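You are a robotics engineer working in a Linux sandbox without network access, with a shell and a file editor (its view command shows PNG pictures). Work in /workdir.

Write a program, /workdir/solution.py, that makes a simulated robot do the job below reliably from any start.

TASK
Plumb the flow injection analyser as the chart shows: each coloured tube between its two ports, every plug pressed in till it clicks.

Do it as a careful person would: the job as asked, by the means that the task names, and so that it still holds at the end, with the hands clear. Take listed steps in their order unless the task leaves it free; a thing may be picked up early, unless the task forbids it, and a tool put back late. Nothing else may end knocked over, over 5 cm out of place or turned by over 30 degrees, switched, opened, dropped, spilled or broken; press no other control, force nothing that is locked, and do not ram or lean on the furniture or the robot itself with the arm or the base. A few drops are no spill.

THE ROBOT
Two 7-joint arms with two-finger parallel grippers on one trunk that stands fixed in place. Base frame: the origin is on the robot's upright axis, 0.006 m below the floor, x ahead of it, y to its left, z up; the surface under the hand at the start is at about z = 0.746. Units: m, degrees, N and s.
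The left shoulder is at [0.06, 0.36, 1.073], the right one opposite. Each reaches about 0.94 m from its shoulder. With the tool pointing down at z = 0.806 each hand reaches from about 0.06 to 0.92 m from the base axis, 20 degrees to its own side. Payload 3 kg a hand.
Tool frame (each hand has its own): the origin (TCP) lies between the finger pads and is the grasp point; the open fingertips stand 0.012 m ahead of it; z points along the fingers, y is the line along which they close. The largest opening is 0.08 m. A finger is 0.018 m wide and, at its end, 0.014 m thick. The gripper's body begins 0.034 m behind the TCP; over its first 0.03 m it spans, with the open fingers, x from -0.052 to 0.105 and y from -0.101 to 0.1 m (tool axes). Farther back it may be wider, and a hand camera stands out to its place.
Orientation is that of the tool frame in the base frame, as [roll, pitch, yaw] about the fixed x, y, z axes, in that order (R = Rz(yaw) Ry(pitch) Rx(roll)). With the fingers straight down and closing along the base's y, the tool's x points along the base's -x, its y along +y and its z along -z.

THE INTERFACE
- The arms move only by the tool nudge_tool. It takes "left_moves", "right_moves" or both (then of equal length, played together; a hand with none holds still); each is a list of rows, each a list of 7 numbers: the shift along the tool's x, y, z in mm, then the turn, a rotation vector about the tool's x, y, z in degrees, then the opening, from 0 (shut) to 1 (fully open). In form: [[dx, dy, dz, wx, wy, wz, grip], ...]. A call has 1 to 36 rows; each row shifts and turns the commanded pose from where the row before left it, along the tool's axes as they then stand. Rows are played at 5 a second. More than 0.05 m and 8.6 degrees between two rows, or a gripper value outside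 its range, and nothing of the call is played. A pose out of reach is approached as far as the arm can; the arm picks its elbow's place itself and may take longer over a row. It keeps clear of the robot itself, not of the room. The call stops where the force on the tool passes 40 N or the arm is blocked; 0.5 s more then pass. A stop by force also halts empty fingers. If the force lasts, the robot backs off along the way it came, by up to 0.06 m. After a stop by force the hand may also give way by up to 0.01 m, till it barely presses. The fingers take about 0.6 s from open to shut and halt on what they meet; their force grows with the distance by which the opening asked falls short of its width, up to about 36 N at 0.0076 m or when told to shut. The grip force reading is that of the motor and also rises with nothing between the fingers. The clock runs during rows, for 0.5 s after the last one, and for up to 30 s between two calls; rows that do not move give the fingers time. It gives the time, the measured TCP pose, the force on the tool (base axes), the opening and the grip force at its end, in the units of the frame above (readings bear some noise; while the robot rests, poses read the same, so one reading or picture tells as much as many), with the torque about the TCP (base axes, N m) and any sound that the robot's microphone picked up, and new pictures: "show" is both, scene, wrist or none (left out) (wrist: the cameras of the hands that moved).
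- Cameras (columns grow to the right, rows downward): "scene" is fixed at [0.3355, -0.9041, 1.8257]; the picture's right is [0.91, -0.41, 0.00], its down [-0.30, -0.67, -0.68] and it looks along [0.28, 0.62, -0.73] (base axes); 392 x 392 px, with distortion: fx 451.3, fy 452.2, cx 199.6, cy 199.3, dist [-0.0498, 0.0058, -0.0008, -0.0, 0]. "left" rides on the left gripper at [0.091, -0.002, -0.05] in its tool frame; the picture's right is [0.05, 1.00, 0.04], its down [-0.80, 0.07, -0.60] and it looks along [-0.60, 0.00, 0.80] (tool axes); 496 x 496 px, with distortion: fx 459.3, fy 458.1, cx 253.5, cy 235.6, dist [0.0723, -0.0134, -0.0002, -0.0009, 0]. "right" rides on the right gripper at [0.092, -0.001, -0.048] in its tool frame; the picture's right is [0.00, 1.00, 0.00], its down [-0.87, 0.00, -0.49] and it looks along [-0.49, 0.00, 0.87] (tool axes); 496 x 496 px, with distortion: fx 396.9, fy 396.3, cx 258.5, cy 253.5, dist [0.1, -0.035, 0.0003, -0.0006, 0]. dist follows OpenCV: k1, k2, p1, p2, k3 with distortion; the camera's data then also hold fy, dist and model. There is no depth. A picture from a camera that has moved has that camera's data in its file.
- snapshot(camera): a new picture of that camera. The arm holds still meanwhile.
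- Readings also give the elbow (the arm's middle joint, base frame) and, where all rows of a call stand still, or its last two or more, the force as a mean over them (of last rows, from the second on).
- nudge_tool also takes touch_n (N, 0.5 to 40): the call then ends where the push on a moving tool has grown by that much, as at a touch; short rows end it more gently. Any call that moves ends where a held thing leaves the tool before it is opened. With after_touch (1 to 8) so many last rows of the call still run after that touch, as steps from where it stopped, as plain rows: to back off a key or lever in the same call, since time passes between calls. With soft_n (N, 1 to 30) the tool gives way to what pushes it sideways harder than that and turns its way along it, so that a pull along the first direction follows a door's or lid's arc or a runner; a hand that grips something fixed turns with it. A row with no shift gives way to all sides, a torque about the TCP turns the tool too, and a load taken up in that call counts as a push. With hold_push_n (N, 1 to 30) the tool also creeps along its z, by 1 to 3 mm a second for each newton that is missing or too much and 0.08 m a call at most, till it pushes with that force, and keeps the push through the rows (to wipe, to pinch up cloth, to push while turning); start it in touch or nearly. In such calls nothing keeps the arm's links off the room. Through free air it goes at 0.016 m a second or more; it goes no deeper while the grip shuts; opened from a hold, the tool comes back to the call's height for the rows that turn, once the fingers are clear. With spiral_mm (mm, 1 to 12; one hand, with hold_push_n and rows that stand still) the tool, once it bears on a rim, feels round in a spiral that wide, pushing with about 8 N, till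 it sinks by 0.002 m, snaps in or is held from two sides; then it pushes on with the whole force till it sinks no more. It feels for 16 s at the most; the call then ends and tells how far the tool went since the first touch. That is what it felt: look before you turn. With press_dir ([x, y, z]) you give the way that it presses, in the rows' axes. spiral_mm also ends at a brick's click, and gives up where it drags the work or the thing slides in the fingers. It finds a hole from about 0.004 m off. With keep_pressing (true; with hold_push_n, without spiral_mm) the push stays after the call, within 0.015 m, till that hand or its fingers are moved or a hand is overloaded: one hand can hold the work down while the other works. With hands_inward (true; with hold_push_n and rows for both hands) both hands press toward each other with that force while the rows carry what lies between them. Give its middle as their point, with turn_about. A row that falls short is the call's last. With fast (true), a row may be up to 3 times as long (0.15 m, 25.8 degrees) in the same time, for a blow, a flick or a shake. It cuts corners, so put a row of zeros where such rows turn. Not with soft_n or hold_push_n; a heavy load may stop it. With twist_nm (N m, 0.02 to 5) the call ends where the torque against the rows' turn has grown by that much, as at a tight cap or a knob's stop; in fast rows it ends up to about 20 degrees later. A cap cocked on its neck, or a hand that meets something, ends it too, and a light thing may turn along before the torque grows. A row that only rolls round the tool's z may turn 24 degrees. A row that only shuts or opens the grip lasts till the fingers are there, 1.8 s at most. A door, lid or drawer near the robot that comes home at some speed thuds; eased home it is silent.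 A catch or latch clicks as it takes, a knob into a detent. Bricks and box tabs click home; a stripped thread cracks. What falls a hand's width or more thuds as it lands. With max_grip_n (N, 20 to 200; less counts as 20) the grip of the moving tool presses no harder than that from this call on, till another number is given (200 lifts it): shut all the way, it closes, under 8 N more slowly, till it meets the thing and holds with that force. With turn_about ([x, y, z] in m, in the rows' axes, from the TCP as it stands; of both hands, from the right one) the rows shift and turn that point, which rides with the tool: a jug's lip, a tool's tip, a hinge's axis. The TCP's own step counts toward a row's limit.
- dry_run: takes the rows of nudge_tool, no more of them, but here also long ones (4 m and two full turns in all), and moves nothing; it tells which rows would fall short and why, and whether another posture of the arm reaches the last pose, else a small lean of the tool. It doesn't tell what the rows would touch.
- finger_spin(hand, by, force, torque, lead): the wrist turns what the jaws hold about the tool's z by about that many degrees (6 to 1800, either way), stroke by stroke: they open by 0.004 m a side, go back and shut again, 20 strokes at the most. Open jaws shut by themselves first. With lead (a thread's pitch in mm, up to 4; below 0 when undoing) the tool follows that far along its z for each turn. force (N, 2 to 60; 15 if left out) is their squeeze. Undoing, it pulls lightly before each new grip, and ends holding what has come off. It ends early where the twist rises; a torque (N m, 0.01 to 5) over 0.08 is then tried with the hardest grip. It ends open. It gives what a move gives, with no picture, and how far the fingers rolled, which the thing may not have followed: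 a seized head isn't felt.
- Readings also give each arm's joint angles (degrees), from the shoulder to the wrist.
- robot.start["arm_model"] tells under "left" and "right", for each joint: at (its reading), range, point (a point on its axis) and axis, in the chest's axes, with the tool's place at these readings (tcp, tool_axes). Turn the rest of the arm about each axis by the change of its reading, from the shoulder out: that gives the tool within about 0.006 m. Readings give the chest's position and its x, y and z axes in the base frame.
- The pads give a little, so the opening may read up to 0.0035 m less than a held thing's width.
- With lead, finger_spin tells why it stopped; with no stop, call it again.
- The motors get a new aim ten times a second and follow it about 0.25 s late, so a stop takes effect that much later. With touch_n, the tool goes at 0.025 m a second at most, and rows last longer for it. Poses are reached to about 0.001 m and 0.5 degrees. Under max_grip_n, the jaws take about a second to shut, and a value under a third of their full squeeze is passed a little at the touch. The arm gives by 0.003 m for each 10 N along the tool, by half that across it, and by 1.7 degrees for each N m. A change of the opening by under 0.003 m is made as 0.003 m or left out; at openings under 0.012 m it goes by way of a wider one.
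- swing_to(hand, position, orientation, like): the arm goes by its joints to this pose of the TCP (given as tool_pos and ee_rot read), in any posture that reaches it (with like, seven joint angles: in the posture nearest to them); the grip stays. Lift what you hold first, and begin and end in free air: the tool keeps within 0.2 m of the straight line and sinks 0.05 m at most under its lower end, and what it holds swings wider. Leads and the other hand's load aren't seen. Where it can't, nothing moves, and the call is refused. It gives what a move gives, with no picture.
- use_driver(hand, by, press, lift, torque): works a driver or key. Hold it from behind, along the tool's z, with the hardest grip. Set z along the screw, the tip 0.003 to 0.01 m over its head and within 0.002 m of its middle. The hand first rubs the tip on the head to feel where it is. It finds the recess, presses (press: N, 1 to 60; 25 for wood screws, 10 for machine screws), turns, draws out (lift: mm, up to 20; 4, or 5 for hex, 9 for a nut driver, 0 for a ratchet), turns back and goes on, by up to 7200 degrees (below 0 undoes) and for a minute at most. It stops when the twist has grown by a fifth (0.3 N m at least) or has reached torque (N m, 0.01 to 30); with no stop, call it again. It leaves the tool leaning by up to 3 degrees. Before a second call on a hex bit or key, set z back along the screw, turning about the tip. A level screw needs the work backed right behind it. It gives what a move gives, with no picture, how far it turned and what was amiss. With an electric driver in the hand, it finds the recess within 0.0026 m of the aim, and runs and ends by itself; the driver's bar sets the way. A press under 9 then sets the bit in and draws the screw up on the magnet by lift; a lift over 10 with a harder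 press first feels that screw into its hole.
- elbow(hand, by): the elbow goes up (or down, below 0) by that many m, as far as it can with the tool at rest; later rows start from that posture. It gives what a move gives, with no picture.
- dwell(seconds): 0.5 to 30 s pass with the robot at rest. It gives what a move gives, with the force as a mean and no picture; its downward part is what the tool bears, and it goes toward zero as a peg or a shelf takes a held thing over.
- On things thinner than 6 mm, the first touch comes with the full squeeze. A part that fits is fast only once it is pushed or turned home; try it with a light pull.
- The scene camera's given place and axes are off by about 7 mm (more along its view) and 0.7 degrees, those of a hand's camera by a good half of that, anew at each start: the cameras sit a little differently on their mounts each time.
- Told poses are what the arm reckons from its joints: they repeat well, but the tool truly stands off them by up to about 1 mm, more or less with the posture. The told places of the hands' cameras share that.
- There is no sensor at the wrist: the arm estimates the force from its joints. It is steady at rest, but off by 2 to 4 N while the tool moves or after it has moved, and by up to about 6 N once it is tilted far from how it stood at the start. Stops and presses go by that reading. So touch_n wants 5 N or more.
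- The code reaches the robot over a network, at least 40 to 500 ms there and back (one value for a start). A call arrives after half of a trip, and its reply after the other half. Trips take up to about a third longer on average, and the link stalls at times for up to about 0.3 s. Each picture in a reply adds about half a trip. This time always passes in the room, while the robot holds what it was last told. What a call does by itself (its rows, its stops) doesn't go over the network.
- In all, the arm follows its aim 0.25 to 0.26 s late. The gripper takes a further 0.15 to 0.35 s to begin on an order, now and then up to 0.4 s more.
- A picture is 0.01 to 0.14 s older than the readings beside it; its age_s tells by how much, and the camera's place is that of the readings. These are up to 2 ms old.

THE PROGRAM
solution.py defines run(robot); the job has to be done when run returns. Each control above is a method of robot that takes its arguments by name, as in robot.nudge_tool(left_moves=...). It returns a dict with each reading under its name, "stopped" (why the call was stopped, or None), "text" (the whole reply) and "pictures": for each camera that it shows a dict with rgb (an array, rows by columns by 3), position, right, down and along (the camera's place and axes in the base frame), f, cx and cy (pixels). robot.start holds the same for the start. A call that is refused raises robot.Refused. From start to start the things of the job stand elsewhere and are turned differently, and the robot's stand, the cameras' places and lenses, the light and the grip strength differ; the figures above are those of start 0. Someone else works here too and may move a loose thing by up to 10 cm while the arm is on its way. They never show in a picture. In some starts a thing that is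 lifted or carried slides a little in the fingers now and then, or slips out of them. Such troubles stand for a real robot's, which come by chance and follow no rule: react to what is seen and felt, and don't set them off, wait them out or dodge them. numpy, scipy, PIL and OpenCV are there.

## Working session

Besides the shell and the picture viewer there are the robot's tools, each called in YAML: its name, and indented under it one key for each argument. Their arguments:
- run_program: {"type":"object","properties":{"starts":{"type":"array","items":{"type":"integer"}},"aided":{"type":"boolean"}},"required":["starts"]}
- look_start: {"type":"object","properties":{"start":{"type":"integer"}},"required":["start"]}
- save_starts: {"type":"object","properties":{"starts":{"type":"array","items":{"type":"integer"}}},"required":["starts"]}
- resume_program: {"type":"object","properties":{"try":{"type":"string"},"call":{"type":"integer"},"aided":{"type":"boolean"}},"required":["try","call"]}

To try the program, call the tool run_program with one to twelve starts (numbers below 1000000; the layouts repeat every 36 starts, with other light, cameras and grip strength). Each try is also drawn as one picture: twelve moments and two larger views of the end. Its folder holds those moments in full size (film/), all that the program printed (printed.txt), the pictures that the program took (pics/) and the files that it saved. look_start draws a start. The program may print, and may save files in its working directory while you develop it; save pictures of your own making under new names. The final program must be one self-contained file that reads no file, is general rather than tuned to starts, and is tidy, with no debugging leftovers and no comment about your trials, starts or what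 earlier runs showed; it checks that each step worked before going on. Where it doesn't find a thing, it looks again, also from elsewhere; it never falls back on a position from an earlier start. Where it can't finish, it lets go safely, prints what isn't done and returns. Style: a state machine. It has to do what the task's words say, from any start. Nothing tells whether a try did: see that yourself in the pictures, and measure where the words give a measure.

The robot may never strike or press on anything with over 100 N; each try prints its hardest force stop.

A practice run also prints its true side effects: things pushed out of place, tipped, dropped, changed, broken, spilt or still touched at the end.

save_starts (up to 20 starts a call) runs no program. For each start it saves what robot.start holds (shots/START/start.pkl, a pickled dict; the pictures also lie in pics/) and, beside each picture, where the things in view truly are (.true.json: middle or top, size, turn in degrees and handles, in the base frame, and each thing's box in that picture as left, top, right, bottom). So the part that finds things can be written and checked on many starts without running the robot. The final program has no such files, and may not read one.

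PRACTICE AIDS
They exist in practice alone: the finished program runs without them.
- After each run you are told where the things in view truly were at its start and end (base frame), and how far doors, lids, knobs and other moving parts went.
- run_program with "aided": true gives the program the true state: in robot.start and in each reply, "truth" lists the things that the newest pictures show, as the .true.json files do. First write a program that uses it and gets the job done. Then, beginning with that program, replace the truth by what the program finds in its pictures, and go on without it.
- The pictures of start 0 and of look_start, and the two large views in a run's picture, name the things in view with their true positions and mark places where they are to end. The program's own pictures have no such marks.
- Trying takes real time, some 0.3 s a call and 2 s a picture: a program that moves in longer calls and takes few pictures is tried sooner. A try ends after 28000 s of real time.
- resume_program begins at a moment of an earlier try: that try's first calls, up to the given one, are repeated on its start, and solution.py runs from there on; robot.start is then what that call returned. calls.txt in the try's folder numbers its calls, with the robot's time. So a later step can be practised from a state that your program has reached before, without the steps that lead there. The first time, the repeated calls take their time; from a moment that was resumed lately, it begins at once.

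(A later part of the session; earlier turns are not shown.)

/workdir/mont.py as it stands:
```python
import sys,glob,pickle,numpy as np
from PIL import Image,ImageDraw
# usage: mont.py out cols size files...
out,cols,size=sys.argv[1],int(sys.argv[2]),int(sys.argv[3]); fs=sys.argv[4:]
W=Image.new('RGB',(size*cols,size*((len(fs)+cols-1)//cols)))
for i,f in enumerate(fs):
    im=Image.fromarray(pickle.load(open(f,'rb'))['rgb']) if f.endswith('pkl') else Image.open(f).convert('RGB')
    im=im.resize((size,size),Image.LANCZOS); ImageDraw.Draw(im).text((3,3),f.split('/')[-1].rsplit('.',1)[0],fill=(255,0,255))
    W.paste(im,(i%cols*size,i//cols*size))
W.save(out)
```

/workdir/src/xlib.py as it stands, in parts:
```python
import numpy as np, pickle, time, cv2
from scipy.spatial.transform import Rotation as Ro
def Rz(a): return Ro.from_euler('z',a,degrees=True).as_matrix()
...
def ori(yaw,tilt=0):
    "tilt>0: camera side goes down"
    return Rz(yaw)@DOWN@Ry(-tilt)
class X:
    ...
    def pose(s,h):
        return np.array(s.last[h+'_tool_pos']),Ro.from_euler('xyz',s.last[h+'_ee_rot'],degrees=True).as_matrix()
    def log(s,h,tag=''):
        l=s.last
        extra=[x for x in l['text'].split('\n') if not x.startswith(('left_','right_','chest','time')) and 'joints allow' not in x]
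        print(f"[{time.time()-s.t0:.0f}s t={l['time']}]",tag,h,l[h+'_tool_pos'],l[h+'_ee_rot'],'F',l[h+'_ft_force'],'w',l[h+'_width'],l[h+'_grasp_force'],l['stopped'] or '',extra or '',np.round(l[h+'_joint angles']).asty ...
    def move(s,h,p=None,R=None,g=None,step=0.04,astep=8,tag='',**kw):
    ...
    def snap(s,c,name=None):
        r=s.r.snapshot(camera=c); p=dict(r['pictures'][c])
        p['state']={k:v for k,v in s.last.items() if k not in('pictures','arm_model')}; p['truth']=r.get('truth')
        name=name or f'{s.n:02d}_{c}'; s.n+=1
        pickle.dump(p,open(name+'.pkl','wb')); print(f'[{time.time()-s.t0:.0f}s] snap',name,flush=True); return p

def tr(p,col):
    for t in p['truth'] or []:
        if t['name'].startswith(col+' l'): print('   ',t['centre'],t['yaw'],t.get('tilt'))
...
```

```bash
cd /workdir; python3 mont.py v/a.png 4 372 runs/007_start1/0[0-7]*.pkl runs/007_start16/0[0-3]*.pkl
```

```text
(no output)
```

View /workdir/v/a.png

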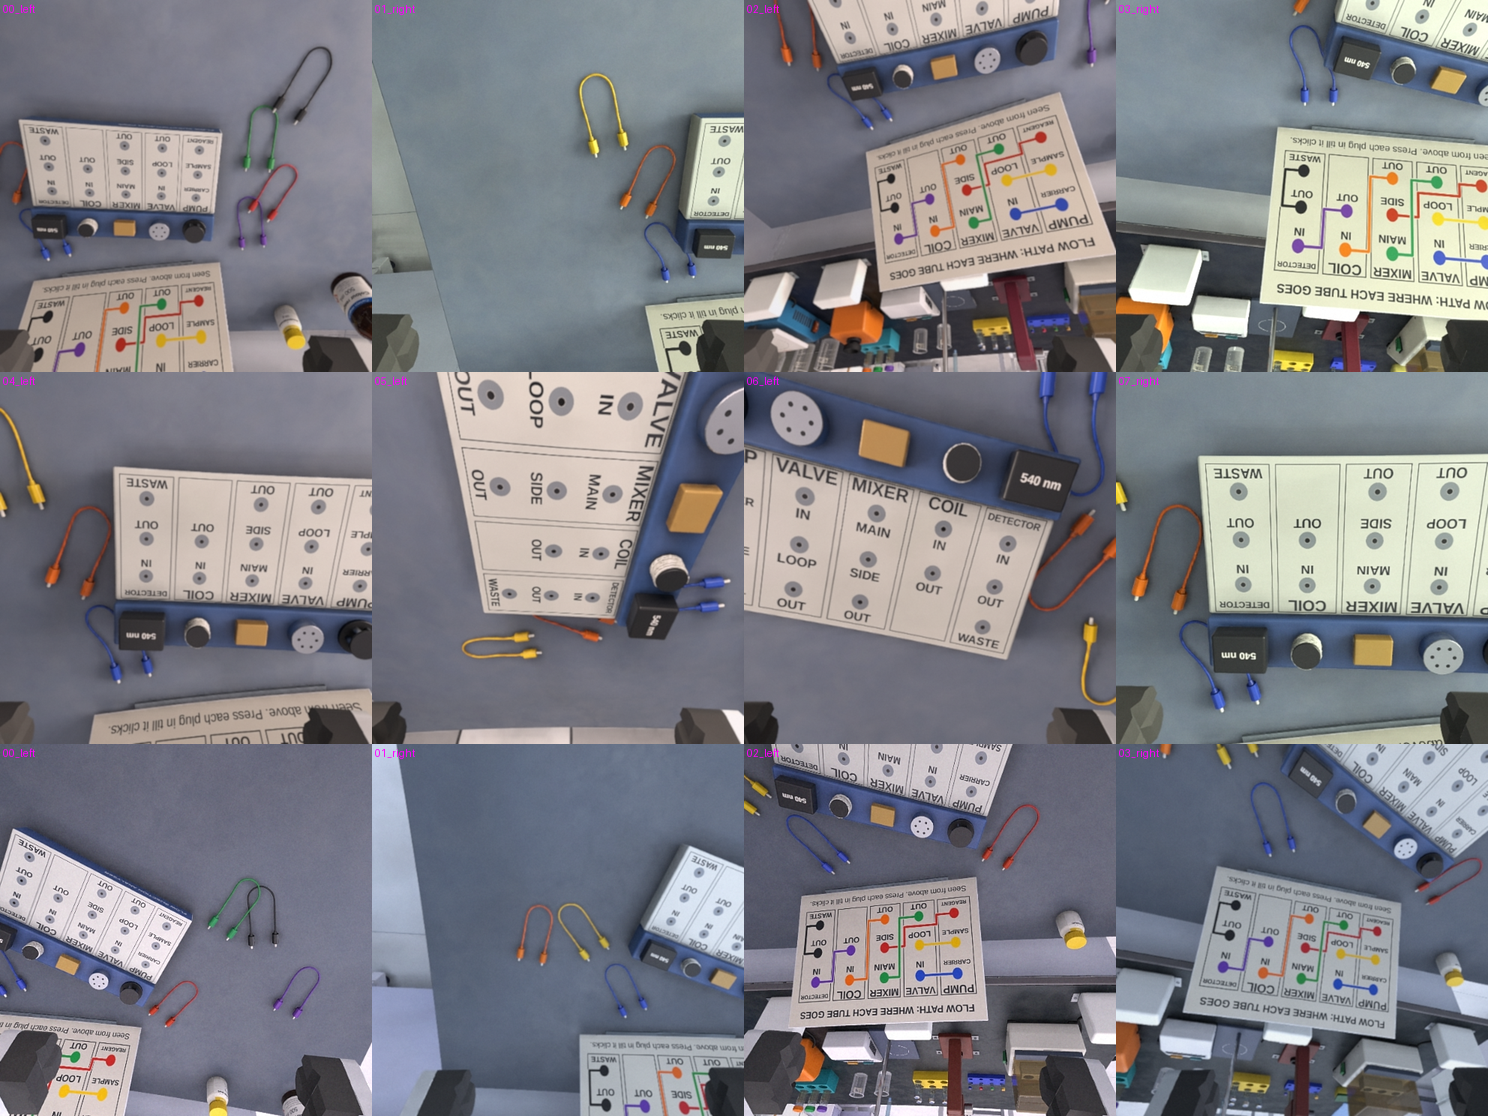

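```bash
cd /workdir; cat > src/a_base.py <<'E'
"""Plumbs the flow injection analyser as its chart shows.

The plugs lie flat and the ports face up, so the two hands work together. The
helper takes a plug by its front and offers it; the fitter takes it from behind,
in line with its fingers, and presses it home. A state machine (class Job) picks
each step from what the hands hold and from what is seated, so that a slip or a
miss only leads back to an earlier state.

Lengths are in metres and angles in degrees.
"""
import itertools
from collections import namedtuple

import cv2
import numpy as np
from scipy import ndimage
from scipy.optimize import least_squares, linear_sum_assignment
from scipy.spatial import cKDTree
from scipy.spatial.transform import Rotation

# ---------------------------------------------------------------- geometry

EX, EY, UP = np.eye(3)
HANDS = ("left", "right")


def unit(v):
    v = np.asarray(v, float)
    return v / np.maximum(np.linalg.norm(v, axis=-1, keepdims=True), 1e-12)


def norm(v):
    return np.linalg.norm(v, axis=-1)


def turn(axis, degrees):
    return Rotation.from_rotvec(unit(axis) * np.radians(degrees)).as_matrix()


def heading(degrees):
    return np.array([np.cos(np.radians(degrees)), np.sin(np.radians(degrees)), 0.0])


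def bearing(v):
    return float(np.degrees(np.arctan2(v[1], v[0])))


def wrap(degrees):
    return (degrees + 180.0) % 360.0 - 180.0


def angle_between(a, b):
    return float(np.degrees(np.arccos(np.clip(unit(a) @ unit(b), -1.0, 1.0))))


def frame(z, x):
    """Axes with this z, and with x as near to the given one as can be."""
    z = unit(z)
    x = unit(x - z * (x @ z))
    return np.column_stack([x, np.cross(z, x), z])


def fingers_down(yaw, tilt=0.0):
    """Tool axes whose camera faces along `yaw`; `tilt` swings the fingers that way."""
    return turn(UP, yaw) @ np.diag([-1.0, 1.0, -1.0]) @ turn(EY, -tilt)


class Pose(namedtuple("Pose", "p R")):
    """A place p with axes R (as columns)."""

    def out(self, points):
        return np.asarray(points) @ self.R.T + self.p

    def into(self, points):
        return (np.asarray(points) - self.p) @ self.R

    def shifted(self, by):
        return Pose(self.p + by, self.R)

    def backed(self, by):
        return Pose(self.p - self.R[:, 2] * by, self.R)

    def at_height(self, z):
        return Pose(np.array([self.p[0], self.p[1], z]), self.R)

    def turn_to(self, other):
        return Rotation.from_matrix(self.R.T @ other.R).as_rotvec(degrees=True)

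    def toward(self, other, part):
        spin = Rotation.from_rotvec(self.turn_to(other) * part, degrees=True)
        return Pose(self.p + (other.p - self.p) * part, self.R @ spin.as_matrix())


# ---------------------------------------------------------------- cameras


class View:
    """A picture with its camera model; `fix` corrects the camera's mount."""

    def __init__(self, picture, hand, fix):
        self.rgb = np.ascontiguousarray(picture["rgb"])
        self.hand = hand
        self.focal = np.array([picture["f"], picture.get("fy", picture["f"])], float)
        self.middle = np.array([picture["cx"], picture["cy"]], float)
        self.dist = np.array(picture.get("dist", np.zeros(5)), float)
        axes = np.column_stack([picture["right"], picture["down"], picture["along"]])
        self.told = Pose(np.array(picture["position"], float), Rotation.from_matrix(axes).as_matrix())
        self.correct(fix)

    def correct(self, fix):
        self.eye = Pose(self.told.out(fix[:3]), self.told.R @ Rotation.from_rotvec(fix[3:]).as_matrix())

    def project(self, points):
        local = self.eye.into(points)
        depth = np.maximum(local[..., 2], 1e-4)
        x, y = local[..., 0] / depth, local[..., 1] / depth
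        k1, k2, p1, p2 = self.dist[:4]
        r2 = np.minimum(x * x + y * y, 1.5)
        gain = 1.0 + k1 * r2 + k2 * r2 * r2
        xc, yc = np.clip(x, -1.0, 1.0), np.clip(y, -1.0, 1.0)
        u = x * gain + 2 * p1 * xc * yc + p2 * (r2 + 2 * xc * xc)
        v = y * gain + p1 * (r2 + 2 * yc * yc) + 2 * p2 * xc * yc
        return np.stack([u, v], -1) * self.focal + self.middle

    def shows(self, points, margin=2.0):
        uv = self.project(points)
        size = np.array(self.rgb.shape[1::-1])
        return np.all((uv > margin) & (uv < size - 1 - margin), -1)

    def rays(self, pixels):
        flat = ((np.asarray(pixels, float) - self.middle) / self.focal).reshape(-1, 1, 2)
        flat = cv2.undistortPoints(flat, np.eye(3), self.dist).reshape(-1, 2)
        return unit(np.column_stack([flat, np.ones(len(flat))]) @ self.eye.R.T)

    def onto(self, pixels, z):
        """Where these pixels' rays meet the level plane at height z."""
        rays = self.rays(pixels)
        return self.eye.p + rays * ((z - self.eye.p[2]) / np.minimum(rays[:, 2:], -1e-3))

    def sample(self, points, image=None):
        """The image's values at a 2-D array of points in space."""
        uv = np.clip(self.project(points), -10, 2000).astype(np.float32)
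        image = self.rgb.astype(np.float32) if image is None else image
        return cv2.remap(image, uv[..., 0], uv[..., 1], cv2.INTER_LINEAR, borderMode=cv2.BORDER_REPLICATE)


def level_grid(x_range, y_range, z, step):
    x, y = np.meshgrid(np.arange(*x_range, step), np.arange(*y_range, step), indexing="ij")
    return np.stack([x, y, np.full_like(x, z)], -1)


def peaks(score, floor, size):
    return np.argwhere((score == ndimage.maximum_filter(score, size)) & (score > floor))


E
cat > src/b_panel.py <<'E'
# ---------------------------------------------------------------- the analyser

# Ports as (column, row): PUMP is column 0, and row 0 is at the back.
PORTS = [(c, r) for c in range(5) for r in range(3) if (c, r) != (3, 2)]
PORT_PITCH = np.array([0.048, 0.0675])
RING_RADIUS, BORE_RADIUS = 0.0082, 0.0023
PANEL_HEIGHT = 0.045


class Panel:
    """The analyser's top. Its frame sits on the middle port, x to the back, y to PUMP."""

    def __init__(self, values):
        self.values = np.array(values, float)
        self.yaw = float(values[3])
        self.pose = Pose(self.values[:3], turn(UP, self.yaw))
        self.pitch = self.values[4:6]
        self.z = float(values[2])

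    def port(self, port):
        return self.pose.out([(1 - port[1]) * self.pitch[0], (2 - port[0]) * self.pitch[1], 0.0])


def ring_match(view, grid, step):
    """How much each point of a level grid looks like the middle of a port."""
    half = int(round(0.0112 / step))
    radius = np.hypot(*np.mgrid[-half:half + 1, -half:half + 1]) * step
    ring = 0.25 * np.tanh((radius - RING_RADIUS) / 0.0009) + 0.2 * np.tanh((radius - BORE_RADIUS) / 0.0009)
    grey = np.pad(view.sample(grid).mean(-1), half, mode="edge")
    return cv2.matchTemplate(grey, ring.astype(np.float32), cv2.TM_CCOEFF_NORMED)


def find_panel(views, z):
    """Fits the pattern of ports to the rings in these views; None if it isn't there."""
    grid = level_grid((0.35, 0.95), (-0.45, 0.5), z, 0.001)
    rings = []
    for view in views:
        score = ring_match(view, grid, 0.001) * view.shows(grid, 8)
        rings += [grid[i, j] for i, j in peaks(score, 0.68, 15)]
    if len(rings) < 10:
        return None
    tree = cKDTree(rings)
    cells = np.array([[1 - r, 2 - c, 0] for c, r in PORTS]) * [*PORT_PITCH, 0]
    best, best_score = None, 0.0
    for a, b in itertools.permutations(rings, 2):
        yaw = bearing(b - a) - 90.0
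        scale = norm(b - a) / (2 * PORT_PITCH[1])
        if abs(scale - 1) > 0.12 or abs(wrap(yaw)) > 80:
            continue
        turned = cells @ turn(UP, yaw).T * scale
        origins = a - turned
        miss = tree.query(origins[:, None] + turned)[0]
        scores = np.clip(1 - (miss / 0.012) ** 2, 0, 1).sum(1)
        if scores.max() > best_score:
            best_score = scores.max()
            best = Panel([*origins[scores.argmax()], wrap(yaw), *PORT_PITCH * scale])
    return best if best_score > 12.0 else None


def sight_port(view, place, reach=0.012, floor=0.75):
    """The middle of the ring that shows near this place, or None."""
    step = 0.0004
    if not view.shows(place + 0.011 * np.array([EX, -EX, EY, -EY])).all():
        return None
    span = (-reach - 0.012, reach + 0.012)
    grid = place + level_grid(span, span, 0.0, step)
    score = ring_match(view, grid, step)
    i, j = np.unravel_index(np.argmax(score * (norm(grid - place) < reach)), score.shape)
    if score[i, j] < floor or score[i, j] < score[i - 1:i + 2, j - 1:j + 2].max(initial=2.0 * (i * j == 0)):
        return None
    shift = [(a - c) / (2 * min(a - 2 * b + c, -1e-9)) for a, b, c in (score[i - 1:i + 2, j], score[i, j - 1:j + 2])]
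    return grid[i, j] + step * np.array([*shift, 0.0])


def calibrate(views, panel):
    """Solves for the panel and both cameras' mounts together from all sighted ports.

    Gives the panel, the mounts' corrections and the mean miss in pixels.
    """
    sightings = []
    for view in views:
        seen = {port: sight_port(view, panel.port(port), 0.018) for port in PORTS}
        seen = {port: view.project(place) for port, place in seen.items() if place is not None}
        if seen:
            sightings.append((view, list(seen), np.array(list(seen.values()))))
    spread = np.tile([0.003] * 3 + [0.006] * 3, 2)

    def unpack(x):
        return Panel(x[:6]), dict(zip(HANDS, (x[6:18] * spread).reshape(2, 6)))

    def misses(x):
        guess, fixes = unpack(x)
        out = []
        for (view, ports, pixels), slack in zip(sightings, x[18:].reshape(-1, 3)):
            view.correct(fixes[view.hand])
            places = np.array([guess.port(port) for port in ports]) + slack * 0.0003
            out.append((view.project(places) - pixels).ravel())
        return np.concatenate(out)

    start = np.concatenate([panel.values, np.zeros(12 + 3 * len(sightings))])
    x = least_squares(lambda x: np.concatenate([misses(x) / 0.15, x[6:]]), start,
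                      loss="soft_l1", f_scale=2.5, x_scale="jac", max_nfev=40).x
    return (*unpack(x), float(np.abs(misses(x)).mean()))


E
cat > t_panel.py <<'E'
exec(open('src/a_base.py').read()+open('src/b_panel.py').read())
import glob,pickle,time,re
np.set_printoptions(precision=4,suppress=True,linewidth=200)
for s in [0,1,2,3,5,6,7,9,15,16,20,22]:
    fs=sorted(glob.glob(f'runs/007_start{s}/*.pkl'))
    V=[View(pickle.load(open(f,'rb')),f.split('_')[-1][:-4],np.zeros(6)) for f in fs]
    t=time.time()
    p=find_panel(V[:2],0.785); ok=p is not None
    if p is None: p=find_panel(V[:5],0.785)
    p,fx,m=calibrate(V,p)
    p,fx,m=calibrate(V,p)
    tz=[float(z) for z in re.findall(r'touch \w+ \[\S+ \S+ (\S+)\]',open(f'runs/007_start{s}/printed.txt').read())]
    print(s,ok,p.values,'h',p.z-np.array(tz)+.012,np.round(fx['left'][:3]*1000,1),np.round(fx['right'][:3]*1000,1),'%.3f %.1fs'%(m,time.time()-t))
    pickle.dump((p.values,fx,np.mean(tz)-.012),open(f'v/cal{s}.pkl','wb'))
E
python3 t_panel.py
```

```text
0 True [  0.6716  -0.0359   0.7914 -19.2014   0.0489   0.0685] h [0.0453 0.0453] [ 1.3 -0.6 -5.1] [1.4 0.2 4.5] 0.083 1.6s
1 True [ 0.6322  0.1227  0.785  -0.3081  0.0484  0.0677] h [0.0446 0.0445] [-1.2 -2.1  4.1] [-0.2 -0.7  4.6] 0.064 1.6s
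2 True [  0.6321  -0.1099   0.7915 -15.4758   0.0477   0.0667] h [0.0447 0.0445] [ 1.3  2.1 -1.1] [1.  3.6 2.2] 0.077 1.4s
3 True [ 0.7055 -0.0947  0.7784  6.5482  0.0467  0.0654] h [0.0432 0.0435] [ 4.1  1.1 -4.8] [ 3.8 -1.5 -3.8] 0.050 1.8s
5 True [  0.6699  -0.0769   0.7791 -25.2845   0.0466   0.0653] h [0.0418 0.0418] [0.8 0.2 8.9] [0.4 2.1 2.5] 0.071 1.5s
6 True [  0.6062   0.036    0.7778 -27.9869   0.0482   0.0674] h [0.045  0.0451] [-0.1  0.3  7.7] [ 4.9 -1.4 -7. ] 0.093 1.8s
7 True [ 0.6708  0.012   0.7875 18.9393  0.0482  0.0674] h [0.0445 0.0442] [-1.1 -3.6 -0.7] [-1.7 -0.4 -2.5] 0.064 1.8s
9 False [ 0.6912 -0.0034  0.7887 -8.9984  0.0471  0.066 ] h [0.0437 0.0441] [-1.8 -2.7  8.4] [0.1 0.1 4.8] 0.068 2.4s
15 False [ 0.6165 -0.0191  0.776   2.6498  0.046   0.0645] h [0.0446 0.0441] [ 1.9 -1.7 -1.1] [ 4.  -1.5 -7. ] 0.051 2.1s
16 True [  0.6452   0.0775   0.7735 -23.7991   0.0471   0.0659] h [0.0427 0.0428] [ 0.5 -2.8 -3.9] [  3.7  -0.  -16.9] 0.091 1.7s
20 True [ 0.7123 -0.1322  0.7932  0.5735  0.0482  0.0675] h [0.0454 0.0453] [-0.9  2.7  3.9] [ 5.8  1.4 -0. ] 0.047 1.6s
22 False [ 0.7536 -0.0222  0.7756  3.6996  0.0485  0.068 ] h [0.043  0.0431] [ 0.1 -0.2  0.4] [-0.1  1.3  8.8] 0.041 2.4s
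```

```bash
cd /workdir; sed -i 's/spread = np.tile(\[0.003\] \* 3 + \[0.006\] \* 3, 2)/spread = np.tile([0.003, 0.003, 0.008, 0.006, 0.006, 0.006], 2)/' src/b_panel.py
cat > src/e_kin.py <<'E'
# ---------------------------------------------------------------- arms


class Chain:
    """One arm's kinematics, to foresee which poses it reaches with ease."""

    def __init__(self, model, chest):
        self.home = np.radians(model["at"])
        self.low, self.high = np.radians(model["range"]).T
        self.points = chest.out(model["point"])
        self.axes = unit(np.array(model["axis"]) @ chest.R.T)
        self.cross = np.array([np.cross(np.eye(3), axis) for axis in self.axes])
        self.tool = Pose(chest.out(model["tcp"]), chest.R @ np.array(model["tool_axes"]).T)

    def forward(self, joints):
        """The tool's pose, and a point and the direction of each joint's axis."""
        by = (joints - self.home)[:, None, None]
        turns = np.eye(3) + np.sin(by) * self.cross + (1 - np.cos(by)) * self.cross @ self.cross
        R, shift = np.eye(3), np.zeros(3)
        points, axes = np.empty((7, 3)), np.empty((7, 3))
        for i in range(7):
            points[i], axes[i] = R @ self.points[i] + shift, R @ self.axes[i]
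            R = R @ turns[i]
            shift = points[i] - R @ self.points[i]
        return Pose(R @ self.tool.p + shift, R @ self.tool.R), points, axes

    def solve(self, pose, joints, rounds=25):
        """Joints for this pose, starting from the given ones; None if out of reach."""
        for done in range(rounds):
            tool, points, axes = self.forward(joints)
            spin = pose.R @ tool.R.T
            miss = np.concatenate([pose.p - tool.p, 0.15 * (spin - spin.T)[[2, 0, 1], [1, 2, 0]]])
            if done > 2 and norm(miss) < 0.001:
                return joints if np.trace(spin) > 2 else None
            J = np.vstack([np.cross(axes, tool.p - points).T, 0.3 * axes.T])
            inverse = J.T @ np.linalg.inv(J @ J.T + 1e-4 * np.eye(6))
            ease = 0.5 * (np.clip(joints, self.low + 0.25, self.high - 0.25) - joints)
            ease[2] += 0.2 * (np.radians(12) - joints[2])
            step = inverse @ miss + (ease - inverse @ J @ ease) * (done < 4)
            joints = np.clip(joints + step / max(1.0, np.abs(step).max() / 0.4), self.low, self.high)
        return None

    def follow(self, path, joints):
        for pose in path:
            joints = self.solve(pose, joints)
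            if joints is None:
                return None
        return joints

    def ease(self, joints):
        """Degrees left to the nearest joint limit; a stretched elbow counts as one."""
        room = np.degrees(np.minimum(joints - self.low, self.high - joints))
        return float(min(room.min(), np.degrees(joints[3]) - 32.0))


def yaw_of(R, side):
    """The yaw that is left once the tool is swung upright, within the wrist's range."""
    axis = np.cross(R[:, 2], -UP)
    upright = turn(axis, angle_between(R[:, 2], -UP)) @ R
    middle = -side * 60.0
    return middle + wrap(bearing(-upright[:, 0]) - middle)


def pointing(z, yaw):
    return turn(np.cross(-UP, z), angle_between(z, -UP)) @ fingers_down(yaw)


E
cat > t_kin.py <<'E'
exec(''.join(open(f'src/{n}.py').read() for n in['a_base','b_panel','e_kin']))
import pickle,time
st=pickle.load(open('shots/0/start.pkl','rb'))
chest=Pose(np.array(st['chest position']),np.array(st['chest axes']).T)
C={h:Chain(st['arm_model'][h],chest) for h in HANDS}
def ik(h,pose):
    s=1 if h=='left' else -1;c=C[h];y=yaw_of(pose.R,s)
    path=[Pose(c.tool.p+(pose.p-c.tool.p)*t,pointing(unit(-UP*(1-t)+pose.R[:,2]*t),y*t)) for t in np.linspace(0,1,12)]
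    q=c.follow(path,c.home)
    return None if q is None else (np.degrees(q).round().astype(int).tolist(),round(c.ease(q)))
if __name__=='__main__':
  t=time.time()
  print(ik('right',Pose(np.array([.45,0,1.05]),fingers_down(70,40))),time.time()-t)
  for P in [(.45,0,1.03),(.55,-0.1,.93),(.68,0.15,.93)]:
    P=np.array(P)
    for az in [-10,-30,-45,-60]:
        RB=fingers_down(az+180,-52);a=RB[:,2]
        print(P,az,'B',ik('left',Pose(P,RB)))
        for roll in [0,30,50]:
            z=turn(a,roll)@-RB[:,0]
            print('      A',roll,z.round(2),ik('right',Pose(P,frame(z,a))))
  for P in [(.93,.29,.745),(.91,.18,.76),(.85,0.06,.75)]:
    print(P,[(t,ik('left',Pose(np.array(P),fingers_down(0,t)))) for t in (0,15,25)])
E
python3 t_kin.py
```

```text
([33, -11, 11, 143, 62, 21, -80], 31) 0.0066378116607666016
[0.45 0.   1.03] -10 B ([22, -8, 21, 142, -91, 23, -65], 32)
      A 0 [-0.61  0.11 -0.79] ([19, 16, 16, 104, 21, 89, -141], 68)
      A 30 [-0.44  0.58 -0.68] ([16, 5, 13, 124, 50, 69, -156], 50)
      A 50 [-0.26  0.82 -0.51] ([16, 0, 12, 134, 73, 62, -172], 37)
[0.45 0.   1.03] -30 B ([-44, -31, 77, 151, -44, -26, -114], 7)
      A 0 [-0.53  0.31 -0.79] ([17, 10, 15, 114, 31, 78, -130], 60)
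      A 30 [-0.21  0.7  -0.68] ([20, -2, 12, 134, 62, 54, -149], 40)
      A 50 [ 0.04  0.86 -0.51] ([23, -6, 11, 142, 92, 45, -170], 32)
[0.45 0.   1.03] -45 B ([99, -6, -55, 156, 4, -25, -188], 8)
      A 0 [-0.44  0.44 -0.79] ([18, 5, 14, 121, 38, 69, -122], 53)
      A 30 [-0.02  0.73 -0.68] ([25, -6, 11, 139, 71, 41, -143], 35)
      A 50 [ 0.26  0.82 -0.51] ([30, -8, 10, 143, 110, 30, -173], 31)
[0.45 0.   1.03] -60 B None
      A 0 [-0.31  0.53 -0.79] ([19, 1, 13, 128, 45, 59, -114], 46)
      A 30 [ 0.17  0.71 -0.68] ([31, -8, 10, 142, 82, 26, -138], 32)
      A 50 [ 0.47  0.73 -0.51] ([34, -7, 11, 140, 136, 17, -187], 22)
[ 0.55 -0.1   0.93] -10 B ([35, 24, 11, 115, -102, 30, -57], 59)
      A 0 [-0.61  0.11 -0.79] ([7, 31, 17, 97, 11, 85, -150], 59)
      A 30 [-0.44  0.58 -0.68] ([1, 23, 16, 114, 40, 69, -166], 43)
      A 50 [-0.26  0.82 -0.51] ([-1, 21, 14, 122, 63, 66, -182], 27)
[ 0.55 -0.1   0.93] -30 B ([38, 25, 2, 110, -130, 11, -44], 34)
      A 0 [-0.53  0.31 -0.79] ([4, 26, 16, 106, 22, 76, -140], 68)
      A 30 [-0.21  0.7  -0.68] ([3, 17, 14, 124, 55, 56, -162], 47)
      A 50 [ 0.04  0.86 -0.51] ([3, 14, 13, 132, 84, 53, -183], 26)
[ 0.55 -0.1   0.93] -45 B ([37, 29, 6, 127, -1, -29, -183], 4)
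      A 0 [-0.44  0.44 -0.79] ([4, 22, 16, 113, 30, 68, -133], 61)
      A 30 [-0.02  0.73 -0.68] ([6, 13, 14, 130, 68, 46, -160], 44)
      A 50 [ 0.26  0.82 -0.51] ([8, 11, 11, 136, 102, 43, -186], 23)
[ 0.55 -0.1   0.93] -60 B ([2, 37, 40, 127, -10, -23, -203], 6)
      A 0 [-0.31  0.53 -0.79] ([4, 18, 15, 120, 39, 58, -127], 54)
      A 30 [ 0.17  0.71 -0.68] ([10, 10, 13, 134, 83, 35, -159], 40)
      A 50 [ 0.47  0.73 -0.51] ([14, 9, 10, 138, 124, 34, -193], 16)
[0.68 0.15 0.93] -10 B ([9, 24, 6, 112, -142, 10, -36], 22)
      A 0 [-0.61  0.11 -0.79] None
      A 30 [-0.44  0.58 -0.68] None
      A 50 [-0.26  0.82 -0.51] ([16, 56, 22, 68, 50, 57, -153], 36)
[0.68 0.15 0.93] -30 B ([-16, 32, 34, 131, -3, -28, -201], 5)
      A 0 [-0.53  0.31 -0.79] None
      A 30 [-0.21  0.7  -0.68] ([18, 54, 21, 68, 36, 54, -130], 36)
      A 50 [ 0.04  0.86 -0.51] ([17, 48, 23, 83, 66, 35, -155], 51)
[0.68 0.15 0.93] -45 B None
      A 0 [-0.44  0.44 -0.79] None
      A 30 [-0.02  0.73 -0.68] ([18, 49, 23, 79, 41, 37, -124], 47)
      A 50 [ 0.26  0.82 -0.51] ([19, 46, 26, 86, 81, 18, -160], 49)
[0.68 0.15 0.93] -60 B None
      A 0 [-0.31  0.53 -0.79] ([22, 62, 19, 50, 22, 70, -96], 18)
      A 30 [ 0.17  0.71 -0.68] ([18, 46, 26, 87, 43, 20, -116], 53)
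      A 50 [ 0.47  0.73 -0.51] ([1, 65, 63, 87, 58, -18, -155], 15)
(0.93, 0.29, 0.745) [(0, None), (15, None), (25, None)]
(0.91, 0.18, 0.76) [(0, None), (15, None), (25, None)]
(0.85, 0.06, 0.75) [(0, None), (15, None), (25, ([18, 76, 6, 50, -27, 32, 38], 18))]
```

```bash
cd /workdir; python3 - <<'E'
s=open('src/xlib.py').read()
s=s.replace("import numpy as np, pickle, time, cv2","import numpy as np, pickle, time, cv2, builtins\ndef print(*a,**k):\n    with open('log.txt','a') as f: builtins.print(*a,file=f)")
s=s.replace("l['stopped'] or '',extra","extra")
s+='''
def plugs(p,col):
    o=[]
    for t in p['truth'] or []:
        if t['name'].startswith(col+' l'): o.append((np.array(t['centre']),t['yaw']+90))
    return o
def hd(a): return Rz(a)[:,0]
def port(c,r): return np.array([0.6716,-0.0359,0.7914])+Rz(-19.2)@np.array([(1-r)*.0489,(2-c)*.0685,0])
def both(x,tg,step=0.04,astep=8,**kw):
    n=1;D={}
    for h,(p,R) in tg.items():
        p0,R0=x.pose(h);p=np.array(p,float);rv=Ro.from_matrix(R0.T@R).as_rotvec();D[h]=(p-p0,R0,rv)
        n=int(max(n,np.ceil(np.linalg.norm(p-p0)/step),np.ceil(np.degrees(np.linalg.norm(rv))/astep)))
    x.last=x.r.nudge_tool(**{h+'_moves':[[*((R0@Ro.from_rotvec(rv*i/n).as_matrix()).T@d/n*1000).tolist(),*np.degrees(rv/n).tolist(),float(x.g[h])] for i in range(n)] for h,(d,R0,rv) in D.items()},**kw)
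    for h in tg: x.log(h)
'''
open('src/xlib.py','w').write(s)
E
cat > src/e5.py <<'E'
def hand(x,c):
    RB=ori(-75,50);a=RB[:,2];RA=frame(Ro.from_rotvec(a*np.radians(30)).apply(RB[:,0]),a)
    H=c+a*0.012-RA[:,2]*0.0065
    both(x,{'right':(H,RA),'left':(c-a*0.12,RB)})
    x.move('left',c-a*0.06,RB,g=0.5); tr(x.snap('left'),'orange')
    x.move('left',c-a*0.011,RB,step=0.008); x.snap('left')
    x.move('left',g=0)
    x.move('right',g=0.35)
    x.move('right',H+a*0.04-RA[:,2]*0.03,RA,step=0.015); x.log('left'); tr(x.snap('right'),'orange');x.snap('left')
def pick(x,c,yaw):
    R=ori(yaw+180,0)
    P=np.array([c[0],c[1],0.7595])+R[:,0]*0.012
    x.move('right',P+[0,0,.05],R,g=0.35); x.snap('right')
    x.move('right',P,R,step=0.01)
    x.move('right',g=0)
    return P
def run(robot):
    x=X(robot)
    x.move('right',[.53,-.42,.86],ori(70,0),g=0.35)
    P=pick(x,[0.533,-0.42],-33)
    x.move('right',P+[-.05,0.05,.25],ori(100,0),step=0.03)
    hand(x,np.array([0.42,0,1.02]))
    both(x,{'right':([.36,-.27,.9],ori(80,0)),'left':([.38,-.05,.99],ori(-20,0))})
    x.move('left',[.38,-.04,.95],step=0.02)
    x.move('left',[.42,.06,.86],step=0.02);x.snap('right')
    x.move('left',[.45,.11,.84],step=0.02)
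    p=x.snap('right');tr(p,'orange');x.snap('left')
    c,yaw=min(plugs(p,'orange'),key=lambda t:t[0][2])
    P=pick(x,c,yaw); x.snap('scene')
    T=port(2,2)
    both(x,{'right':(P+[0,0,.12],ori(60,0)),'left':([.45,.09,.9],ori(-20,0))})
    both(x,{'right':(T+hd(-20-130)*.185+[0,0,.06],ori(30,0)),'left':(T+[0,0,.06],ori(-20,0))})
    x.snap('left')
    x.move('left',T+[0,0,.037],ori(-20,0),step=0.006);tr(x.snap('left'),'orange');x.snap('scene');print(T)
    print(robot.dry_run(left_moves=[[0,0,-100,0,0,0,0],[-500,0,0,0,0,0,0]]))
    print(robot.dry_run(left_moves=[[0,0,-100,0,0,0,0]]))
E
cat src/xlib.py src/e5.py > solution.py
```

```text
(no output)
```

run_program:
  starts: [0]
  aided: true

```text
start 0: the program ran to its end; ended at 45 s after 36 calls; force stops 0; side effects: fi orange b is still touched; picture: runs/008_start0/film.png
truly, at the start (base frame, m): blue tube middle [0.691, -0.354, 0.749]; blue luer plug middle [0.749, -0.358, 0.753], turned -92.0 degrees; blue luer plug middle [0.747, -0.406, 0.753], turned -92.0 degrees; yellow tube middle [0.58, -0.353, 0.749]; yellow luer plug middle [0.63, -0.316, 0.753], turned -57.0 degrees; yellow luer plug middle [0.656, -0.356, 0.753], turned -57.0 degrees; red tube middle [0.84, 0.169, 0.749]; red luer plug middle [0.885, 0.226, 0.753], turned -59.0 degrees; red luer plug middle [0.911, 0.185, 0.753], turned -59.0 degrees; green tube middle [0.481, 0.158, 0.749]; green luer plug middle [0.525, 0.216, 0.753], turned -57.0 degrees; green luer plug middle [0.551, 0.175, 0.753], turned -57.0 degrees; orange tube middle [0.488, -0.363, 0.749]; orange luer plug middle [0.559, -0.379, 0.753], turned -123.0 degrees; orange luer plug middle [0.533, -0.42, 0.753], turned -123.0 degrees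; purple tube middle [0.797, 0.292, 0.749]
truly, at the end (base frame, m): blue tube middle [0.691, -0.354, 0.749]; blue luer plug middle [0.749, -0.358, 0.753], turned -92.0 degrees; blue luer plug middle [0.747, -0.406, 0.753], turned -92.0 degrees; yellow tube middle [0.58, -0.353, 0.749]; yellow luer plug middle [0.63, -0.316, 0.753], turned -57.0 degrees; yellow luer plug middle [0.656, -0.356, 0.753], turned -57.0 degrees; red tube middle [0.84, 0.169, 0.749]; red luer plug middle [0.885, 0.226, 0.753], turned -59.0 degrees; red luer plug middle [0.911, 0.185, 0.753], turned -59.0 degrees; green tube middle [0.481, 0.158, 0.749]; green luer plug middle [0.525, 0.216, 0.753], turned -57.0 degrees; orange tube middle [0.498, 0.086, 0.832]; orange luer plug middle [0.437, 0.073, 0.756], turned -67.0 degrees; orange luer plug middle [0.549, 0.045, 0.832], turned -142.0 degrees; purple tube middle [0.797, 0.292, 0.749]; purple luer plug middle [0.853, 0.337, 0.753], turned -71.0 degrees
```

```bash
cd /workdir; d=$(ls -d runs/* | tail -1); cut -c1-900 $d/log.txt | tail -42; python3 mont.py v/a.png 4 372 $(ls $d/*.pkl | tail -12); tail -3 $d/calls.txt
```

```text
[20s t=15.1]  left [0.4073, 0.0449, 1.0584] [179.5, 49.9, 104.3] F [-2.2, 1.9, 0.5] w 0.04 0.0  [81, -29, -38, 156, 61, 10, -92]
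[21s] snap 01_left
    [0.428, 0.061, 0.846] -19.0 10
    [0.421, -0.001, 1.021] 176.0 51
[24s t=17.1]  left [0.4182, 0.0074, 1.0275] [-179.5, 49.8, 105.5] F [-2.6, 4.4, -0.2] w 0.04 0.0  [102, -22, -53, 148, 81, 7, -109]
[25s] snap 02_left
[27s t=18.4]  left [0.4185, 0.0078, 1.0276] [-179.6, 49.9, 105.4] F [-1.1, 4.5, -0.1] w 0.0126 35.7  [102, -22, -53, 148, 81, 7, -110]
[29s t=20.3]  right [0.421, -0.0135, 1.0175] [-150.2, 40.1, -75.4] F [-1.3, 2.4, -0.6] w 0.0283 0.1  [35, -11, 14, 146, 106, 13, -144]
[31s t=21.7]  right [0.4178, -0.0632, 1.0104] [-150.1, 40.2, -74.8] F [-0.6, 1.7, 0.5] w 0.0283 0.0  [33, -16, 10, 153, 102, 18, -146]
[31s t=21.7]  left [0.4181, 0.0076, 1.0276] [-179.5, 49.9, 105.5] F [-2.2, 4.5, -0.4] w 0.0126 36.2  [102, -22, -53, 148, 81, 7, -109]
[32s] snap 03_right
    [0.427, 0.058, 0.844] -18.0 10
    [0.42, -0.001, 1.021] 175.0 51
[32s] snap 04_left
[38s t=24.5]  right [0.3604, -0.2704, 0.9] [180.0, -0.1, -99.9] F [-0.8, 0.3, -0.4] w 0.0283 0.1  [-4, -23, 27, 171, 19, 32, -76]
[38s t=24.5]  left [0.3798, -0.0493, 0.9894] [-180.0, 0.1, 160.1] F [0.4, 1.3, 1.1] w 0.0126 35.5  [51, 1, 1, 130, 0, 49, 32]
[40s t=25.7]  left [0.3798, -0.0402, 0.9499] [180.0, 0.0, 160.0] F [0.0, 1.4, 1.3] w 0.0126 35.8  [51, 4, 1, 134, 0, 43, 32]
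[45s t=27.8]  left [0.4199, 0.0596, 0.8606] [180.0, 0.0, 160.0] F [-1.4, 0.9, 1.4] w 0.0126 36.1  [43, 9, -3, 144, 1, 27, 19]
[45s] snap 05_right
[48s t=29.3]  left [0.4509, 0.1105, 0.8398] [180.0, 0.0, 160.0] F [-0.3, 0.3, 0.5] w 0.0126 36.4  [38, 12, -5, 144, 3, 24, 11]
[49s] snap 06_right
    [0.393, 0.054, 0.755] -25.0 74
    [0.451, 0.11, 0.829] -140.0 1
[50s] snap 07_left
[59s t=33.7]  right [0.3927, -0.0046, 0.8266] [-178.3, -2.7, 31.8] F [-3.5, -23.3, 3.6] w 0.0283 0.0 ['right hand out of reach, approached as far as the arm can: row 18 (row 18: the arm would meet the other arm; short by 0.017 m and 8.0 degrees)'] [8, 20, 34, 140, -28, 22, -146]
[60s] snap 08_right
[61s t=34.5]  right [0.3928, -0.0043, 0.8266] [-178.2, -2.8, 31.8] F [-3.8, -21.8, 4.3] w 0.0283 0.0 ['right hand out of reach, approached as far as the arm can: row 1 (row 1: the arm would meet the other arm; short by 0.01 m and 3.0 degrees)'] [8, 20, 34, 141, -28, 22, -146]
[63s t=35.7]  right [0.3932, -0.0041, 0.8264] [-178.0, -2.7, 32.0] F [-4.0, -22.7, 4.5] w 0.0 25.9  [8, 20, 34, 140, -27, 22, -146]
[63s] snap 09_scene
[70s t=39.0]  right [0.3917, 0.015, 0.8415] [-176.5, -6.9, -13.8] F [-1.8, 0.0, 0.5] w 0.0 25.4 ['left hand out of reach, approached as far as the arm can: row 7 (row 7: the arm would meet the other arm; short by 0.003 m and 0.0 degrees)', 'right hand out of reach, approached as far as the arm can: row 7 (row 7: the arm would meet the other arm; short by 0.003 m and 6.0 degrees)', 'the left forearm leant on something, up to 157 N', 'hardest press of base, trunk or arm so far: 134 N', 'stops so far: 1', 'stopped in row 8 (right hand): the arm was blocked (hand on the other arm); the commanded pose is now the measured one'] [24, 17, 22, 140, -30, 20, -94]
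[70s t=39.0]  left [0.4598, 0.1111, 0.8545] [-179.2, -4.3, 162.6] F [-0.1, 2.1, 1.0] w 0.0126 36.3 ['left hand out of reach, approached as far as the arm can: row 7 (row 7: the arm would meet the other arm; short by 0.003 m and 0.0 degrees)', 'right hand out of reach, approached as far as the arm can: row 7 (row 7: the arm would meet the other arm; short by 0.003 m and 6.0 degrees)', 'the left forearm leant on something, up to 157 N', 'hardest press of base, trunk or arm so far: 134 N', 'stops so far: 1', 'stopped in row 8 (right hand): the arm was blocked (hand on the other arm); the commanded pose is now the measured one'] [-5, 14, 35, 140, -12, 33, 22]
[73s t=40.1]  right [0.4002, 0.0052, 0.8465] [-174.6, -7.8, -24.3] F [-1.3, 1.0, 1.1] w 0.0 25.6 ['the right wrist leant on something, up to 29 N', 'hardest press of base, trunk or arm so far: 134 N', 'stops so far: 2', 'stopped in row 3 (right hand): the arm was blocked (hand on the other arm); the commanded pose is now the measured one'] [26, 15, 19, 141, -32, 19, -83]
[73s t=40.1]  left [0.4697, 0.0979, 0.8551] [-178.3, -5.4, 162.4] F [0.2, 0.4, -1.2] w 0.0126 36.1 ['the right wrist leant on something, up to 29 N', 'hardest press of base, trunk or arm so far: 134 N', 'stops so far: 2', 'stopped in row 3 (right hand): the arm was blocked (hand on the other arm); the commanded pose is now the measured one'] [-4, 17, 35, 136, -12, 35, 22]
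[74s] snap 10_left
[84s t=44.7]  left [0.549, 0.0453, 0.8417] [-177.1, -2.8, 157.8] F [0.0, 1.0, 0.6] w 0.0126 35.9 ['the left forearm leant on something, up to 8 N', 'hardest press of base, trunk or arm so far: 134 N', 'stops so far: 3', 'stopped in row 18 (left hand): the arm was blocked (hand on the other arm); the commanded pose is now the measured one'] [-8, 35, 41, 117, -29, 42, 29]
[85s] snap 11_left
    [0.437, 0.073, 0.756] -67.0 60
    [0.549, 0.045, 0.832] -142.0 3
[85s] snap 12_scene
[ 0.62542    -0.01981842  0.7914    ]
{'stopped': None, 'text': 'left hand would fall short: row 2 (row 2: the arm is stretched; short by 0.288 m and 0.0 degrees; no clear posture reaches the last pose from here)', 'left hand would fall short': 'row 2 (row 2: the arm is stretched; short by 0.288 m and 0.0 degrees; no clear posture reaches the last pose from here)', 'truth': [{'name': 'blue tube', 'centre': [0.691, -0.354, 0.749], 'corners': [[0.657, -0.328, 0.747], [0.726, -0.405, 0.752], [0.73, -0.405, 0.753], [0.673, -0.312, 0.747]], 'top_z': 0.753}, {'name': 'blue luer plug', 'centre': [0.749, -0.358, 0.753], 'size': [0.014, 0.014, 0.036], 'yaw': -92.0, 'tilt': 90, 'foot_top_z': [0.746, 0.759]}, {'name': 'blue luer plug', 'centre': [0.747, -0.406, 0.753], 'size': [0.014, 0.014, 0.036], 'yaw': -92.0, 'tilt': 90, 'foot_top_z': [0.746, 0.759]}, {'name': 'yellow tube', 'centre': [0.58, -0.353, 0.749], 'corners': [[0.54, -0.33
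{'stopped': None, 'text': 'every row is in reach', 'every row is in reach': '', 'truth': [{'name': 'blue tube', 'centre': [0.691, -0.354, 0.749], 'corners': [[0.657, -0.328, 0.747], [0.726, -0.405, 0.752], [0.73, -0.405, 0.753], [0.673, -0.312, 0.747]], 'top_z': 0.753}, {'name': 'blue luer plug', 'centre': [0.749, -0.358, 0.753], 'size': [0.014, 0.014, 0.036], 'yaw': -92.0, 'tilt': 90, 'foot_top_z': [0.746, 0.759]}, {'name': 'blue luer plug', 'centre': [0.747, -0.406, 0.753], 'size': [0.014, 0.014, 0.036], 'yaw': -92.0, 'tilt': 90, 'foot_top_z': [0.746, 0.759]}, {'name': 'yellow tube', 'centre': [0.58, -0.353, 0.749], 'corners': [[0.54, -0.335, 0.747], [0.547, -0.364, 0.747], [0.642, -0.365, 0.753], [0.615, -0.325, 0.753]], 'top_z': 0.753}, {'name': 'yellow luer plug', 'centre': [0.63, -0.316, 0.753], 'size': [0.014, 0.014, 0.036], 'yaw': -57.0, 'tilt': 90, 'foot_top_z': [0.746, 0.759]},
34 44.9 s snapshot
35 44.9 s dry_run
36 45.0 s dry_run
```

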